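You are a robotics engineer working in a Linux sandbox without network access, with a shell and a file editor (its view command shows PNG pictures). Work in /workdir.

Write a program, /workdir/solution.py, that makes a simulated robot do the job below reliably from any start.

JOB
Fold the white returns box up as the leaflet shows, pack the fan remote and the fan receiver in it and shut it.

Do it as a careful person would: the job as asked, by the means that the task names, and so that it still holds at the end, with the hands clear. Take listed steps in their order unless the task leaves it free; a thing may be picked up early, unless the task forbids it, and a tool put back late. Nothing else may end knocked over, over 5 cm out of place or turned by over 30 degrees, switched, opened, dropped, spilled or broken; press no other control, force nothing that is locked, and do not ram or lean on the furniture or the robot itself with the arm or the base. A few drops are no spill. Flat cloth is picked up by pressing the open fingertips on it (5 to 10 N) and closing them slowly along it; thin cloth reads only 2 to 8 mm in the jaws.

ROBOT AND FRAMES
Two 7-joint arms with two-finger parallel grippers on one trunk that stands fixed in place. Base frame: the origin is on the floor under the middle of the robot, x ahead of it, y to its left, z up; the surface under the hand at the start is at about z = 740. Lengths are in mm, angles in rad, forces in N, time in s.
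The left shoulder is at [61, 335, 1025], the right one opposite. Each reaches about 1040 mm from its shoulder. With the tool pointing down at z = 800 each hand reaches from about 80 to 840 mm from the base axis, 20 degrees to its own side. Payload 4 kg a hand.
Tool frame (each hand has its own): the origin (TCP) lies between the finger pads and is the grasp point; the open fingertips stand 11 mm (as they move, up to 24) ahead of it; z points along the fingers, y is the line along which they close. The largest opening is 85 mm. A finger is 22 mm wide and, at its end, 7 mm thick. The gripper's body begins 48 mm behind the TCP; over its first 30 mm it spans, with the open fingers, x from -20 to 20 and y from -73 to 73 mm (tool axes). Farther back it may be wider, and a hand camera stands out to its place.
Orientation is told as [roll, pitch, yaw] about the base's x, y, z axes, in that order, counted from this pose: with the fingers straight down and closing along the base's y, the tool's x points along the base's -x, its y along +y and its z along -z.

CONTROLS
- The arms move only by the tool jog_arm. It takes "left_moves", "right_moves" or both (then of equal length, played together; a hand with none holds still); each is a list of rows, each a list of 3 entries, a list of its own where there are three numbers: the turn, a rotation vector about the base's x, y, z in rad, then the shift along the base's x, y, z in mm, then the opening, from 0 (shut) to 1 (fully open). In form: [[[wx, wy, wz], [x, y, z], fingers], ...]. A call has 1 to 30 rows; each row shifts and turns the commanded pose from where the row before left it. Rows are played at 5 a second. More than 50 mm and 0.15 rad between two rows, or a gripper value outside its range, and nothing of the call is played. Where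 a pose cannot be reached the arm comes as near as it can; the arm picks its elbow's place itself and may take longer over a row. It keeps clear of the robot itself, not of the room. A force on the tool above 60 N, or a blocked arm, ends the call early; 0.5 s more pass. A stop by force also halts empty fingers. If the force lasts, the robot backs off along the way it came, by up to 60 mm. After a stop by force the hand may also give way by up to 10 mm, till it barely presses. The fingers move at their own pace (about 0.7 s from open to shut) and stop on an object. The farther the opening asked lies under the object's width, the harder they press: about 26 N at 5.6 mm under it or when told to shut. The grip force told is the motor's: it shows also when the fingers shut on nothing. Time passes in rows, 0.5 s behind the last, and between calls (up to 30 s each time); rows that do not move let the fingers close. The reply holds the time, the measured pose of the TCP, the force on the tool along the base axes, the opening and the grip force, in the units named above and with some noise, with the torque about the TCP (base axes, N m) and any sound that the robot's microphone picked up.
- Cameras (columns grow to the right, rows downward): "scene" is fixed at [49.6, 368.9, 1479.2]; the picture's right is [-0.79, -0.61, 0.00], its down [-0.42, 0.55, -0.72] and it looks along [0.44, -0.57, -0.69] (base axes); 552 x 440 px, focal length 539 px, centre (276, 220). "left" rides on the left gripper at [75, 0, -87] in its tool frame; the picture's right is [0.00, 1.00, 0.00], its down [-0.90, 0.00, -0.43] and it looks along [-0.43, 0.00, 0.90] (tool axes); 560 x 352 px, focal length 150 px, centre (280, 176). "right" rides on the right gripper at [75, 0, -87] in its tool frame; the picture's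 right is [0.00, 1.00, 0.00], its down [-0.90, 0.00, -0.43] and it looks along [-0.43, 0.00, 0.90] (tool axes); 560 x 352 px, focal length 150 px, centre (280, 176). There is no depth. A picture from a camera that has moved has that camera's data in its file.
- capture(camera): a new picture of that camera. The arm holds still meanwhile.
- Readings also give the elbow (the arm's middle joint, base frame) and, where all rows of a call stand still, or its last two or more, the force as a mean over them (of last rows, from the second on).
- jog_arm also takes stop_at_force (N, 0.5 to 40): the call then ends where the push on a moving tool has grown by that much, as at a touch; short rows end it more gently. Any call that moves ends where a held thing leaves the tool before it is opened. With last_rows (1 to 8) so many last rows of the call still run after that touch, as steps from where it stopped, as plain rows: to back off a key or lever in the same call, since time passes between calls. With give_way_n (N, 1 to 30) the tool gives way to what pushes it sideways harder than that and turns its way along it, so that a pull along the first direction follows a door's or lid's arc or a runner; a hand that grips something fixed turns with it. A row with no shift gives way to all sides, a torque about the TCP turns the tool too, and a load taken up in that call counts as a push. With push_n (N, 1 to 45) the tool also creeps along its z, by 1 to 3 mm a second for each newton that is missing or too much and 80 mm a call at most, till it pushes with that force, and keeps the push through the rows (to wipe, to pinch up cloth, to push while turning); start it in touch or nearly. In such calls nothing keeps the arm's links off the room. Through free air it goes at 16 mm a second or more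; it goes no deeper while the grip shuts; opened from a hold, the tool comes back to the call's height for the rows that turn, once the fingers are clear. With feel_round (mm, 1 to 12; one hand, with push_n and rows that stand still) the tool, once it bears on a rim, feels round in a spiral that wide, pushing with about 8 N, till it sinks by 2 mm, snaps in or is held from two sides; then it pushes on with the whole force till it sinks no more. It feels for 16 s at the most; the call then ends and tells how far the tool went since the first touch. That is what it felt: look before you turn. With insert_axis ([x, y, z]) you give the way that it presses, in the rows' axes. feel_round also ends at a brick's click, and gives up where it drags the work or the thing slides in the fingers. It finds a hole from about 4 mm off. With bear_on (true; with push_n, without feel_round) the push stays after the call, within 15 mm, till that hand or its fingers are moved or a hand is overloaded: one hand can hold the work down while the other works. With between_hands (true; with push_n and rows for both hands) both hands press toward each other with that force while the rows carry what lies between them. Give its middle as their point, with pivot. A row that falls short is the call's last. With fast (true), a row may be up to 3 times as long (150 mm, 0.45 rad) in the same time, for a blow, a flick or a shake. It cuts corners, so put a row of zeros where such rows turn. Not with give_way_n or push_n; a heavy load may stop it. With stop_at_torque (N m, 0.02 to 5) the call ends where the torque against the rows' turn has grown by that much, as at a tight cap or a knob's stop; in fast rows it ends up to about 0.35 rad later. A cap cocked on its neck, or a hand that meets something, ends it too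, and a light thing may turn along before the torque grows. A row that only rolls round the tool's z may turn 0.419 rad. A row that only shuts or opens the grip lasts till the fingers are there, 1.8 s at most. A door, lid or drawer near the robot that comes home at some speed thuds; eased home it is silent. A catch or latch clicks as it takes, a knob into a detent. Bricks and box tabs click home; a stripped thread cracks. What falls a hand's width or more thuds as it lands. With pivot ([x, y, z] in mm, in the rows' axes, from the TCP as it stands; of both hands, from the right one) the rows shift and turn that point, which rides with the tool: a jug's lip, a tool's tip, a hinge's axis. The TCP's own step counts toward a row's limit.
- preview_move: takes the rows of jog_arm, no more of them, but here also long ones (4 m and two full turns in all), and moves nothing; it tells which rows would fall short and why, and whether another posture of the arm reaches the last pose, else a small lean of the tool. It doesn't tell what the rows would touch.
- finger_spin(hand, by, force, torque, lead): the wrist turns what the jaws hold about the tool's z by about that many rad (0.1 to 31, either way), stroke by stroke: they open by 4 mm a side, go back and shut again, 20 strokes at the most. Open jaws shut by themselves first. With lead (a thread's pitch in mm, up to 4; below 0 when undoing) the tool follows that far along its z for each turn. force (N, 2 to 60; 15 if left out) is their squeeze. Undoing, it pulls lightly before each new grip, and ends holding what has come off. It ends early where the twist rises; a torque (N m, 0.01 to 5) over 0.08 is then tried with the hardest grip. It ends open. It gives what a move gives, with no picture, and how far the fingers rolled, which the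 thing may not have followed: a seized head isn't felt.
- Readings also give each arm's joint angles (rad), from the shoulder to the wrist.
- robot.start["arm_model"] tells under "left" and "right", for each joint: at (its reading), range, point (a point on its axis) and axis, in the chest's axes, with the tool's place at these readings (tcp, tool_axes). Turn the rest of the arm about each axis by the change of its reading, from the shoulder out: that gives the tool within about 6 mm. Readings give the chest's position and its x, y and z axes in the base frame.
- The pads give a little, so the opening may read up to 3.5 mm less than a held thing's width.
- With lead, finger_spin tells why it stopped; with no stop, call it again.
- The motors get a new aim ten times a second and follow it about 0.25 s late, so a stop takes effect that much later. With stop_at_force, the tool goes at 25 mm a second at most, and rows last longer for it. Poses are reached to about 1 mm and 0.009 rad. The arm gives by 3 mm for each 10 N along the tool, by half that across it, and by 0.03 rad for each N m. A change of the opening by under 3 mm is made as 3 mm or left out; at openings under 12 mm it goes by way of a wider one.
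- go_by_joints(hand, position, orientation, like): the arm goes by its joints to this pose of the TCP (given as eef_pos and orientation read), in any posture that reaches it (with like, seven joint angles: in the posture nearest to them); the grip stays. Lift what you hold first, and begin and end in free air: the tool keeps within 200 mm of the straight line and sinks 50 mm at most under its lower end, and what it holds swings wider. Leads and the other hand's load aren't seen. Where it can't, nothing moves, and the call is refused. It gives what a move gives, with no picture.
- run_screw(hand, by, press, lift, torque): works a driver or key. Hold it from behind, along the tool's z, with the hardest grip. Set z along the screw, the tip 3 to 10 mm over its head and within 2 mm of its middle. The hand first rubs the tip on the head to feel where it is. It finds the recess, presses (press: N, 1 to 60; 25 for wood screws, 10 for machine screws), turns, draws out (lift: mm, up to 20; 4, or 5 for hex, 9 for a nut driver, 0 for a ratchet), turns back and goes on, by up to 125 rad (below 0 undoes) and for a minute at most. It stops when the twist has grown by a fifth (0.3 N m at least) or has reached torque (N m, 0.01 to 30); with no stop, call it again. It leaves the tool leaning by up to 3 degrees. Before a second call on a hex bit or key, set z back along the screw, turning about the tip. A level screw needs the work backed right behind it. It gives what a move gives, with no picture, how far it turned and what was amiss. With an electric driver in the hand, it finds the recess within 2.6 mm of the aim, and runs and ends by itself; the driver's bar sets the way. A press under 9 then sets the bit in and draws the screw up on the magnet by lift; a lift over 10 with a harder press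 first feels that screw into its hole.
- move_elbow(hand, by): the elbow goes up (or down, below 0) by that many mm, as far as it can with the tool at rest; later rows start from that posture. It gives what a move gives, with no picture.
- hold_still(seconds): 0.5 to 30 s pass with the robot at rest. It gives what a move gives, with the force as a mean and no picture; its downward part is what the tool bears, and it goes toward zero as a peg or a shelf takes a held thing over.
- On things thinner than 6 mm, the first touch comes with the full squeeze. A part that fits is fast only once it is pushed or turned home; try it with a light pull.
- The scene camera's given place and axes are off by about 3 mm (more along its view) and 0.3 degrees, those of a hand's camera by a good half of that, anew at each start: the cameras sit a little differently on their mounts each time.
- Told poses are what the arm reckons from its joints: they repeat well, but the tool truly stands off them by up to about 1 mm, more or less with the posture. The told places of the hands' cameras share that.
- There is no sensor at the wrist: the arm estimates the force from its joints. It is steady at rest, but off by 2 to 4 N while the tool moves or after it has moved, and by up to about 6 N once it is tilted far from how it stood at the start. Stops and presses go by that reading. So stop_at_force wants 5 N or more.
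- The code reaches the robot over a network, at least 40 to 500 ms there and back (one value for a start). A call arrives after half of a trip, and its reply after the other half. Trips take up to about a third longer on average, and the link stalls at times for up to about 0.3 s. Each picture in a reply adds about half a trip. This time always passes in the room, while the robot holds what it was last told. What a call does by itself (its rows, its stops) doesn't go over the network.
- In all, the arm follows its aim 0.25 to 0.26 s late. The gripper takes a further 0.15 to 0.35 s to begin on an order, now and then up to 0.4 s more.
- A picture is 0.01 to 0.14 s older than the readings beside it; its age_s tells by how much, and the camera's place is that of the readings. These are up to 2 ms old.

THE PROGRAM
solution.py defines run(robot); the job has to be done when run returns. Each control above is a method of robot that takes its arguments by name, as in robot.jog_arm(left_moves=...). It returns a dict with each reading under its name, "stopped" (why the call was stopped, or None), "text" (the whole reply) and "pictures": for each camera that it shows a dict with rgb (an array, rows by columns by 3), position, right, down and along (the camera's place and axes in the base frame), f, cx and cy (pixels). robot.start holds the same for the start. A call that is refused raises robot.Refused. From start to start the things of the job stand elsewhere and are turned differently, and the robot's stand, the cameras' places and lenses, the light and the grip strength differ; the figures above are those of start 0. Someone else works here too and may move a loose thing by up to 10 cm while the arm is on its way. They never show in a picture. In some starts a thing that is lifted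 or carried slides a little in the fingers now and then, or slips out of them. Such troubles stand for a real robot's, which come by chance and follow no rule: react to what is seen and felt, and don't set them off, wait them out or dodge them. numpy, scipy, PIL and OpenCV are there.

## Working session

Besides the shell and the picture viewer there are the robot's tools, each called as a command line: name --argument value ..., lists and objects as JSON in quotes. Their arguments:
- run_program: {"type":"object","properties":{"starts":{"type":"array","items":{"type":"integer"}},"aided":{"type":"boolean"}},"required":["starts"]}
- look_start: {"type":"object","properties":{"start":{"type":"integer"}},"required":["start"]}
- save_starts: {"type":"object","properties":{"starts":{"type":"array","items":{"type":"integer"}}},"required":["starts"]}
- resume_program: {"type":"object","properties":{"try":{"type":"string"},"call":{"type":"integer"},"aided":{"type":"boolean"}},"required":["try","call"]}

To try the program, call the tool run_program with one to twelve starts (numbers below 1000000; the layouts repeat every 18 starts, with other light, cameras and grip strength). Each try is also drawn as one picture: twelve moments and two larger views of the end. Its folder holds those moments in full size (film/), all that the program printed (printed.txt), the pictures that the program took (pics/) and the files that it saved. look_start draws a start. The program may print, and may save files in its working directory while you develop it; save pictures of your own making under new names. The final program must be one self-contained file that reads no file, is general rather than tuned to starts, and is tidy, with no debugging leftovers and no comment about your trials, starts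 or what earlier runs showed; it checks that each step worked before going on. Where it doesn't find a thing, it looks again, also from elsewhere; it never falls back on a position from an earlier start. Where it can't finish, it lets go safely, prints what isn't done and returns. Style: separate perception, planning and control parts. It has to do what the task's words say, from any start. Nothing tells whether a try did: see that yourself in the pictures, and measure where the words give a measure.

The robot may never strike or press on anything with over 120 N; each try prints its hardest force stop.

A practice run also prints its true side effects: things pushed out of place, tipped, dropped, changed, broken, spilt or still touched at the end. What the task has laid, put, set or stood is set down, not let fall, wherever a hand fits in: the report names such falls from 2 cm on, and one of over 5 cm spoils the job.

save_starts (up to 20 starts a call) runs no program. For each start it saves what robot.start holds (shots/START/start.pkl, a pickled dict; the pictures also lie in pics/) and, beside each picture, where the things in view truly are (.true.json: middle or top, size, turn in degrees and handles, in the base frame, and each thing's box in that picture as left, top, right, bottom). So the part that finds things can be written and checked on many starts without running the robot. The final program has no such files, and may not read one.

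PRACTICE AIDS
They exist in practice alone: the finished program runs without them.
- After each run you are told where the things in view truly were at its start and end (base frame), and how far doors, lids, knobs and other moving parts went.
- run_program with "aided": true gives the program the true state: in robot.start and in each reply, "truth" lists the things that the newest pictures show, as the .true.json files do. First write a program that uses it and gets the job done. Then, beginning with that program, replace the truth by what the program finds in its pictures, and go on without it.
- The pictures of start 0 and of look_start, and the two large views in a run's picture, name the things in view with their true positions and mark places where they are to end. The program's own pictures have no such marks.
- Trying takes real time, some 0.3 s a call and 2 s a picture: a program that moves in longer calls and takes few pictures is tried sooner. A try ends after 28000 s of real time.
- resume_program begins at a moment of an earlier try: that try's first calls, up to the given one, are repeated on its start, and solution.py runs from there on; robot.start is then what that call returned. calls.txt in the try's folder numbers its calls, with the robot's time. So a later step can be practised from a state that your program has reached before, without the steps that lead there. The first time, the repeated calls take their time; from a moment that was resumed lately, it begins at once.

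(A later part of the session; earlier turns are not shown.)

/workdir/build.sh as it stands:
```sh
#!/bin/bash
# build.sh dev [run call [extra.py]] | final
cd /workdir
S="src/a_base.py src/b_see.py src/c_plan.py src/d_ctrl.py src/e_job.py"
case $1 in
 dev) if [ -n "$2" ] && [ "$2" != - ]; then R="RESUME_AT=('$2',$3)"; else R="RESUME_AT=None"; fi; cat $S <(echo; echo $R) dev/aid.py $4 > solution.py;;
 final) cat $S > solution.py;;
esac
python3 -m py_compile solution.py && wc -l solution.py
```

run_program --starts '[179,161,1187]' --aided true

```text
start 179: the program ran to its end; ended at 530 s after 234 calls; force stops 0; side effects: none; picture: runs/070_start179/film.png
truly, at the start (base frame, mm): white returns box middle [487.0, -76.0, 741.0], turned 122.0 degrees; fan remote middle [471.0, 224.0, 748.0], turned 179.0 degrees; white returns box inside top [486.0, -76.0, 743.0], turned 122.0 degrees; fan receiver middle [586.0, 247.0, 749.0], turned -79.0 degrees; white returns box back wall middle [399.0, -130.0, 741.0], turned to -0.0 degrees (shut 90.0, open 0.0); white returns box right front ear middle [515.0, 74.0, 741.0], turned to -0.0 degrees (shut 90.0, open 0.0); white returns box right side middle [428.0, 21.0, 741.0], turned to 0.0 degrees (shut 90.0, open 0.0); white returns box left side middle [546.0, -172.0, 741.0], turned to -0.0 degrees (shut 90.0, open 0.0); white returns box right back ear middle [341.0, -33.0, 741.0], turned to 0.0 degrees (shut 90.0, open 0.0); white returns box left back ear middle [459.0, -226.0, 741.0], turned to 0.0 degrees (shut 90.0, open 0.0); white returns box front wall middle [575.0, -21.0, 741.0], turned to -0.0 degrees (shut 90.0, open 0.0); white returns box lid middle [316.0, -181.0, 741.0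], turned to -0.0 degrees (shut 90.0, open 0.0); white returns box wall top middle [601.0, -6.0, 741.0], turned to -0.0 degrees (shut 90.0, open 0.0); white returns box left front ear middle [634.0, -118.0, 741.0], turned to -0.0 degrees (shut 90.0, open 0.0); white returns box right lid wing middle [259.0, -96.0, 741.0], turned to 0.0 degrees (shut 90.0, open 0.0); white returns box left lid wing middle [366.0, -270.0, 741.0], turned to 0.0 degrees (shut 90.0, open 0.0)
truly, at the end (base frame, mm): white returns box wall top middle [485.0, 85.0, 795.0], turned to 84.3 degrees (shut 90.0, open 0.0); white returns box front wall middle [485.0, 88.0, 768.0], turned to 89.5 degrees (shut 90.0, open 0.0); white returns box lid flap middle [485.0, 77.0, 773.0], turned to 87.5 degrees (shut 90.0, open 0.0); white returns box inner wall middle [485.0, 81.0, 769.0], turned to 94.9 degrees (shut 90.0, open 0.0); white returns box back wall middle [486.0, -66.0, 768.0], turned to 87.6 degrees (shut 90.0, open 0.0); white returns box lid middle [486.0, 4.0, 795.0], turned to 92.2 degrees (shut 90.0, open 0.0); white returns box right lid wing middle [404.0, 7.0, 774.0], turned to 90.5 degrees (shut 90.0, open 0.0); white returns box right side middle [399.0, 10.0, 768.0], turned to 89.3 degrees (shut 90.0, open 0.0); white returns box left lid wing middle [568.0, 9.0, 774.0], turned to 89.2 degrees (shut 90.0, open 0.0); white returns box left side middle [572.0, 12.0, 768.0], turned to 89.3 degrees (shut 90.0, open 0.0); box leaflet middle [811.0, -249.0, 873.0], turned -103.0 degrees
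truly, parts that move: white returns box back wall turns from 90 (shut) to 0 (open) degrees: -0 at the start, -0 to 90.5 on the way, 87.6 at the end; white returns box right front ear turns from 90 (shut) to 0 (open) degrees: -0 at the start, -11.7 to 172 on the way, 89.6 at the end; white returns box right side turns from 90 (shut) to 0 (open) degrees: 0 at the start, 0 to 140.3 on the way, 89.3 at the end; white returns box left side turns from 90 (shut) to 0 (open) degrees: -0 at the start, -0 to 138.8 on the way, 89.3 at the end; white returns box right back ear turns from 90 (shut) to 0 (open) degrees: 0 at the start, -11.7 to 172 on the way, 89.4 at the end; white returns box left back ear turns from 90 (shut) to 0 (open) degrees: 0 at the start, -8.6 to 172 on the way, 89.4 at the end; white returns box front wall turns from 90 (shut) to 0 (open) degrees: -0 at the start, -0 to 90.6 on the way, 89.5 at the end; white returns box lid turns from 90 (shut) to 0 (open) degrees: -0 at the start, -0 to 92.2 on the way, 92.2 at the end
retry lay_ready  0 # 38
The box is folded, packed and shut.
real 925 angles B=0 FRONT=90 WT=84 IW=95 BW=88 LID=92 FLAP=88 FS=89 FW=89 FBE=89 FFE=90 NS=89 NW=90 NBE=89 NFE=90

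start 161: the program ran to its end; ended at 563 s after 237 calls; force stops 0; side effects: none; picture: runs/070_start161/film.png
truly, at the start (base frame, mm): white returns box middle [487.0, -76.0, 741.0], turned 122.0 degrees; fan remote middle [471.0, 224.0, 748.0], turned 179.0 degrees; white returns box inside top [486.0, -76.0, 743.0], turned 122.0 degrees; fan receiver middle [586.0, 247.0, 749.0], turned -79.0 degrees; white returns box back wall middle [399.0, -130.0, 741.0], turned to -0.0 degrees (shut 90.0, open 0.0); white returns box left back ear middle [459.0, -226.0, 741.0], turned to 0.0 degrees (shut 90.0, open 0.0); white returns box left side middle [546.0, -172.0, 741.0], turned to -0.0 degrees (shut 90.0, open 0.0); white returns box right back ear middle [341.0, -33.0, 741.0], turned to 0.0 degrees (shut 90.0, open 0.0); white returns box lid middle [316.0, -181.0, 741.0], turned to -0.0 degrees (shut 90.0, open 0.0); white returns box right front ear middle [515.0, 74.0, 741.0], turned to -0.0 degrees (shut 90.0, open 0.0); white returns box right side middle [428.0, 21.0, 741.0], turned to 0.0 degrees (shut 90.0, open 0.0); white returns box left lid wing middle [366.0, -270.0, 741.0], turned to 0.0 degrees (shut 90.0, open 0.0); white returns box front wall middle [575.0, -21.0, 741.0], turned to -0.0 degrees (shut 90.0, open 0.0); white returns box right lid wing middle [259.0, -96.0, 741.0], turned to 0.0 degrees (shut 90.0, open 0.0); white returns box left front ear middle [634.0, -118.0, 741.0], turned to -0.0 degrees (shut 90.0, open 0.0); white returns box wall top middle [601.0, -6.0, 741.0], turned to -0.0 degrees (shut 90.0, open 0.0)
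truly, at the end (base frame, mm): white returns box wall top middle [481.0, 85.0, 795.0], turned to 85.7 degrees (shut 90.0, open 0.0); white returns box front wall middle [481.0, 88.0, 768.0], turned to 89.5 degrees (shut 90.0, open 0.0); white returns box lid flap middle [481.0, 77.0, 772.0], turned to 87.2 degrees (shut 90.0, open 0.0); white returns box inner wall middle [481.0, 81.0, 769.0], turned to 93.5 degrees (shut 90.0, open 0.0); white returns box back wall middle [485.0, -66.0, 768.0], turned to 87.6 degrees (shut 90.0, open 0.0); white returns box left front ear middle [539.0, 86.0, 768.0], turned to 89.6 degrees (shut 90.0, open 0.0); white returns box lid middle [483.0, 4.0, 794.0], turned to 92.5 degrees (shut 90.0, open 0.0); white returns box right lid wing middle [401.0, 5.0, 774.0], turned to 90.5 degrees (shut 90.0, open 0.0); white returns box right side middle [396.0, 9.0, 768.0], turned to 89.3 degrees (shut 90.0, open 0.0); white returns box left lid wing middle [566.0, 10.0, 774.0], turned to 88.6 degrees (shut 90.0, open 0.0); white returns box left side middle [570.0, 14.0, 768.0], turned to 89.3 degrees (shut 90.0, open 0.0); box leaflet middle [811.0, -249.0, 873.0], turned -103.0 degrees
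truly, parts that move: white returns box back wall turns from 90 (shut) to 0 (open) degrees: -0 at the start, -0 to 90.5 on the way, 87.6 at the end; white returns box left back ear turns from 90 (shut) to 0 (open) degrees: 0 at the start, -7.9 to 172 on the way, 89.4 at the end; white returns box left side turns from 90 (shut) to 0 (open) degrees: -0 at the start, -0 to 138.4 on the way, 89.3 at the end; white returns box right back ear turns from 90 (shut) to 0 (open) degrees: 0 at the start, -12.2 to 172 on the way, 89.4 at the end; white returns box lid turns from 90 (shut) to 0 (open) degrees: -0 at the start, -0.1 to 92.5 on the way, 92.5 at the end; white returns box right front ear turns from 90 (shut) to 0 (open) degrees: -0 at the start, -12.2 to 172 on the way, 89.6 at the end; white returns box right side turns from 90 (shut) to 0 (open) degrees: 0 at the start, 0 to 140.5 on the way, 89.3 at the end; white returns box left lid wing turns from 90 (shut) to 0 (open) degrees: 0 at the start, 0 to 161.9 on the way, 88.6 at the end
retry lay_ready  0 # 40
The box is folded, packed and shut.
real 946 angles B=0 FRONT=90 WT=86 IW=94 BW=88 LID=92 FLAP=87 FS=89 FW=89 FBE=89 FFE=90 NS=89 NW=90 NBE=89 NFE=90

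start 1187: the program ran to its end; ended at 593 s after 245 calls; force stops 0; side effects: none; picture: runs/070_start1187/film.png
truly, at the start (base frame, mm): white returns box middle [487.0, -76.0, 741.0], turned 122.0 degrees; fan remote middle [471.0, 224.0, 748.0], turned 179.0 degrees; white returns box inside top [486.0, -76.0, 743.0], turned 122.0 degrees; fan receiver middle [586.0, 247.0, 749.0], turned -79.0 degrees; white returns box back wall middle [399.0, -130.0, 741.0], turned to -0.0 degrees (shut 90.0, open 0.0); white returns box right side middle [428.0, 21.0, 741.0], turned to 0.0 degrees (shut 90.0, open 0.0); white returns box right back ear middle [341.0, -33.0, 741.0], turned to 0.0 degrees (shut 90.0, open 0.0); white returns box left side middle [546.0, -172.0, 741.0], turned to -0.0 degrees (shut 90.0, open 0.0); white returns box front wall middle [575.0, -21.0, 741.0], turned to -0.0 degrees (shut 90.0, open 0.0); white returns box left back ear middle [459.0, -226.0, 741.0], turned to 0.0 degrees (shut 90.0, open 0.0); white returns box wall top middle [601.0, -6.0, 741.0], turned to -0.0 degrees (shut 90.0, open 0.0); white returns box right front ear middle [515.0, 74.0, 741.0], turned to -0.0 degrees (shut 90.0, open 0.0); white returns box lid middle [316.0, -181.0, 741.0], turned to -0.0 degrees (shut 90.0, open 0.0); white returns box left front ear middle [634.0, -118.0, 741.0], turned to -0.0 degrees (shut 90.0, open 0.0); white returns box inner wall middle [626.0, 10.0, 741.0], turned to -0.0 degrees (shut 90.0, open 0.0); white returns box right lid wing middle [259.0, -96.0, 741.0], turned to 0.0 degrees (shut 90.0, open 0.0)
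truly, at the end (base frame, mm): white returns box wall top middle [481.0, 84.0, 795.0], turned to 84.3 degrees (shut 90.0, open 0.0); white returns box front wall middle [481.0, 87.0, 768.0], turned to 89.5 degrees (shut 90.0, open 0.0); white returns box lid flap middle [481.0, 76.0, 773.0], turned to 87.5 degrees (shut 90.0, open 0.0); white returns box inner wall middle [481.0, 80.0, 769.0], turned to 94.8 degrees (shut 90.0, open 0.0); white returns box back wall middle [483.0, -67.0, 768.0], turned to 87.6 degrees (shut 90.0, open 0.0); white returns box left front ear middle [538.0, 85.0, 768.0], turned to 89.6 degrees (shut 90.0, open 0.0); white returns box lid middle [482.0, 3.0, 795.0], turned to 92.2 degrees (shut 90.0, open 0.0); white returns box right lid wing middle [400.0, 5.0, 774.0], turned to 89.8 degrees (shut 90.0, open 0.0); white returns box right side middle [395.0, 9.0, 768.0], turned to 89.3 degrees (shut 90.0, open 0.0); white returns box left lid wing middle [564.0, 8.0, 774.0], turned to 89.8 degrees (shut 90.0, open 0.0); white returns box left side middle [569.0, 12.0, 768.0], turned to 89.3 degrees (shut 90.0, open 0.0); box leaflet middle [811.0, -249.0, 873.0], turned -103.0 degrees
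truly, parts that move: white returns box back wall turns from 90 (shut) to 0 (open) degrees: -0 at the start, -0 to 90.5 on the way, 87.6 at the end; white returns box right side turns from 90 (shut) to 0 (open) degrees: 0 at the start, 0 to 140.6 on the way, 89.3 at the end; white returns box right back ear turns from 90 (shut) to 0 (open) degrees: 0 at the start, -12.3 to 172 on the way, 89.5 at the end; white returns box left side turns from 90 (shut) to 0 (open) degrees: -0 at the start, -0 to 139 on the way, 89.3 at the end; white returns box front wall turns from 90 (shut) to 0 (open) degrees: -0 at the start, -0 to 91.5 on the way, 89.5 at the end; white returns box left back ear turns from 90 (shut) to 0 (open) degrees: 0 at the start, -9 to 172 on the way, 89.6 at the end; white returns box wall top turns from 90 (shut) to 0 (open) degrees: -0 at the start, -0.1 to 85.4 on the way, 84.3 at the end; white returns box right front ear turns from 90 (shut) to 0 (open) degrees: -0 at the start, -12.3 to 172 on the way, 89.6 at the end
  failed: the fan receiver does not stay where it was seen
retry clear_work_place  0 # 9
retry lay_ready  0 # 48
The box is folded, packed and shut.
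real 997 angles B=0 FRONT=90 WT=84 IW=95 BW=88 LID=92 FLAP=88 FS=89 FW=90 FBE=90 FFE=90 NS=89 NW=90 NBE=90 NFE=90
```

```bash
cd /workdir; ./build.sh final; md5sum solution.py; sed -n '/STEP pack fan remote/,/STEP shut/p' runs/070_start179/log.txt | grep -v '^   #' | cut -c1-230
```

```text
1723 solution.py
118170d1c480f73607b8aea18cf86b9e  solution.py
STEP pack fan remote try0 #205 t458
      pos [404.7, 279.9, 876.7] w 85.3 g 0.1 F [0.7, -2.6, 1.6] {'fan remote': ([450.0, 279.0, 748.0], 89.0), 'fan receiver': ([466.0, -30.0, 752.0], -89.0)} None
   [39] item fan remote w45 marks6 m0.84 (450 280 180) | err 0.0 1.0 1.0
      pos [450.5, 279.6, 789.9] w 69.3 g 0.1 F [0.9, -1.3, 1.1] {'fan remote': ([450.0, 279.0, 748.0], 89.0), 'fan receiver': ([466.0, -30.0, 752.0], -89.0)} None
   [40] item fan remote w45 marks6 m0.73 (451 280 180) | err 0.7 1.1 0.8
      pos [484.0, 280.5, 790.4] w 69.3 g 0.0 F [-0.2, -0.1, 1.2] {'fan remote': ([450.0, 279.0, 748.0], 89.0), 'fan receiver': ([466.0, -30.0, 752.0], -89.0)} None
      pos [483.7, 280.1, 768.1] w 69.3 g 0.1 F [0.7, 0.0, 2.0] {'fan remote': ([450.0, 279.0, 748.0], 89.0), 'fan receiver': ([466.0, -30.0, 752.0], -89.0)} None
      pos [483.9, 279.8, 769.1] w 45.1 g 42.8 F [0.6, -0.6, 3.4] {'fan remote': ([450.0, 279.0, 749.0], 89.0), 'fan receiver': ([466.0, -30.0, 752.0], -89.0)} None
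      pos [531.9, 24.3, 816.7] w 45.1 g 42.8 F [0.6, -0.1, 0.3] {'fan remote': ([497.0, 24.0, 796.0], 90.0), 'fan receiver': ([466.0, -30.0, 752.0], -89.0)} None
      pos [531.9, 25.7, 772.0] w 45.1 g 42.9 F [0.4, -2.1, 2.6] {'fan remote': ([497.0, 25.0, 752.0], 90.0), 'fan receiver': ([466.0, -30.0, 752.0], -89.0)} None
      pos [531.9, 25.7, 772.0] w 50.8 g 0.0 F [0.6, -2.0, 1.3] {'fan remote': ([497.0, 25.0, 751.0], 90.0), 'fan receiver': ([466.0, -30.0, 752.0], -89.0)} None
      pos [531.8, 26.0, 851.0] w 50.8 g 0.1 F [1.4, -0.8, 1.1] {'fan remote': ([497.0, 25.0, 751.0], 90.0), 'fan receiver': ([466.0, -30.0, 752.0], -89.0)} None
      pos [452.6, 12.3, 921.2] w 84.8 g 0.2 F [1.3, -0.3, 1.0] {'fan remote': ([497.0, 25.0, 751.0], 90.0), 'fan receiver': ([466.0, -30.0, 752.0], -89.0)} None
   [41] box 488.2 10.7 180.5 m0.91  | err 1.0 0.5 0.2  (0.5s)
      pos [453.0, 24.0, 875.4] w 84.8 g 0.0 F [1.4, 0.6, 0.9] {'fan remote': ([497.0, 25.0, 751.0], 90.0), 'fan receiver': ([466.0, -30.0, 752.0], -89.0)} None
   [42] item fan remote w45 marks6 m0.74 (498 26 181) | err 1.3 1.0 0.8
  -> True
STEP shut  try0 #220 t487
```

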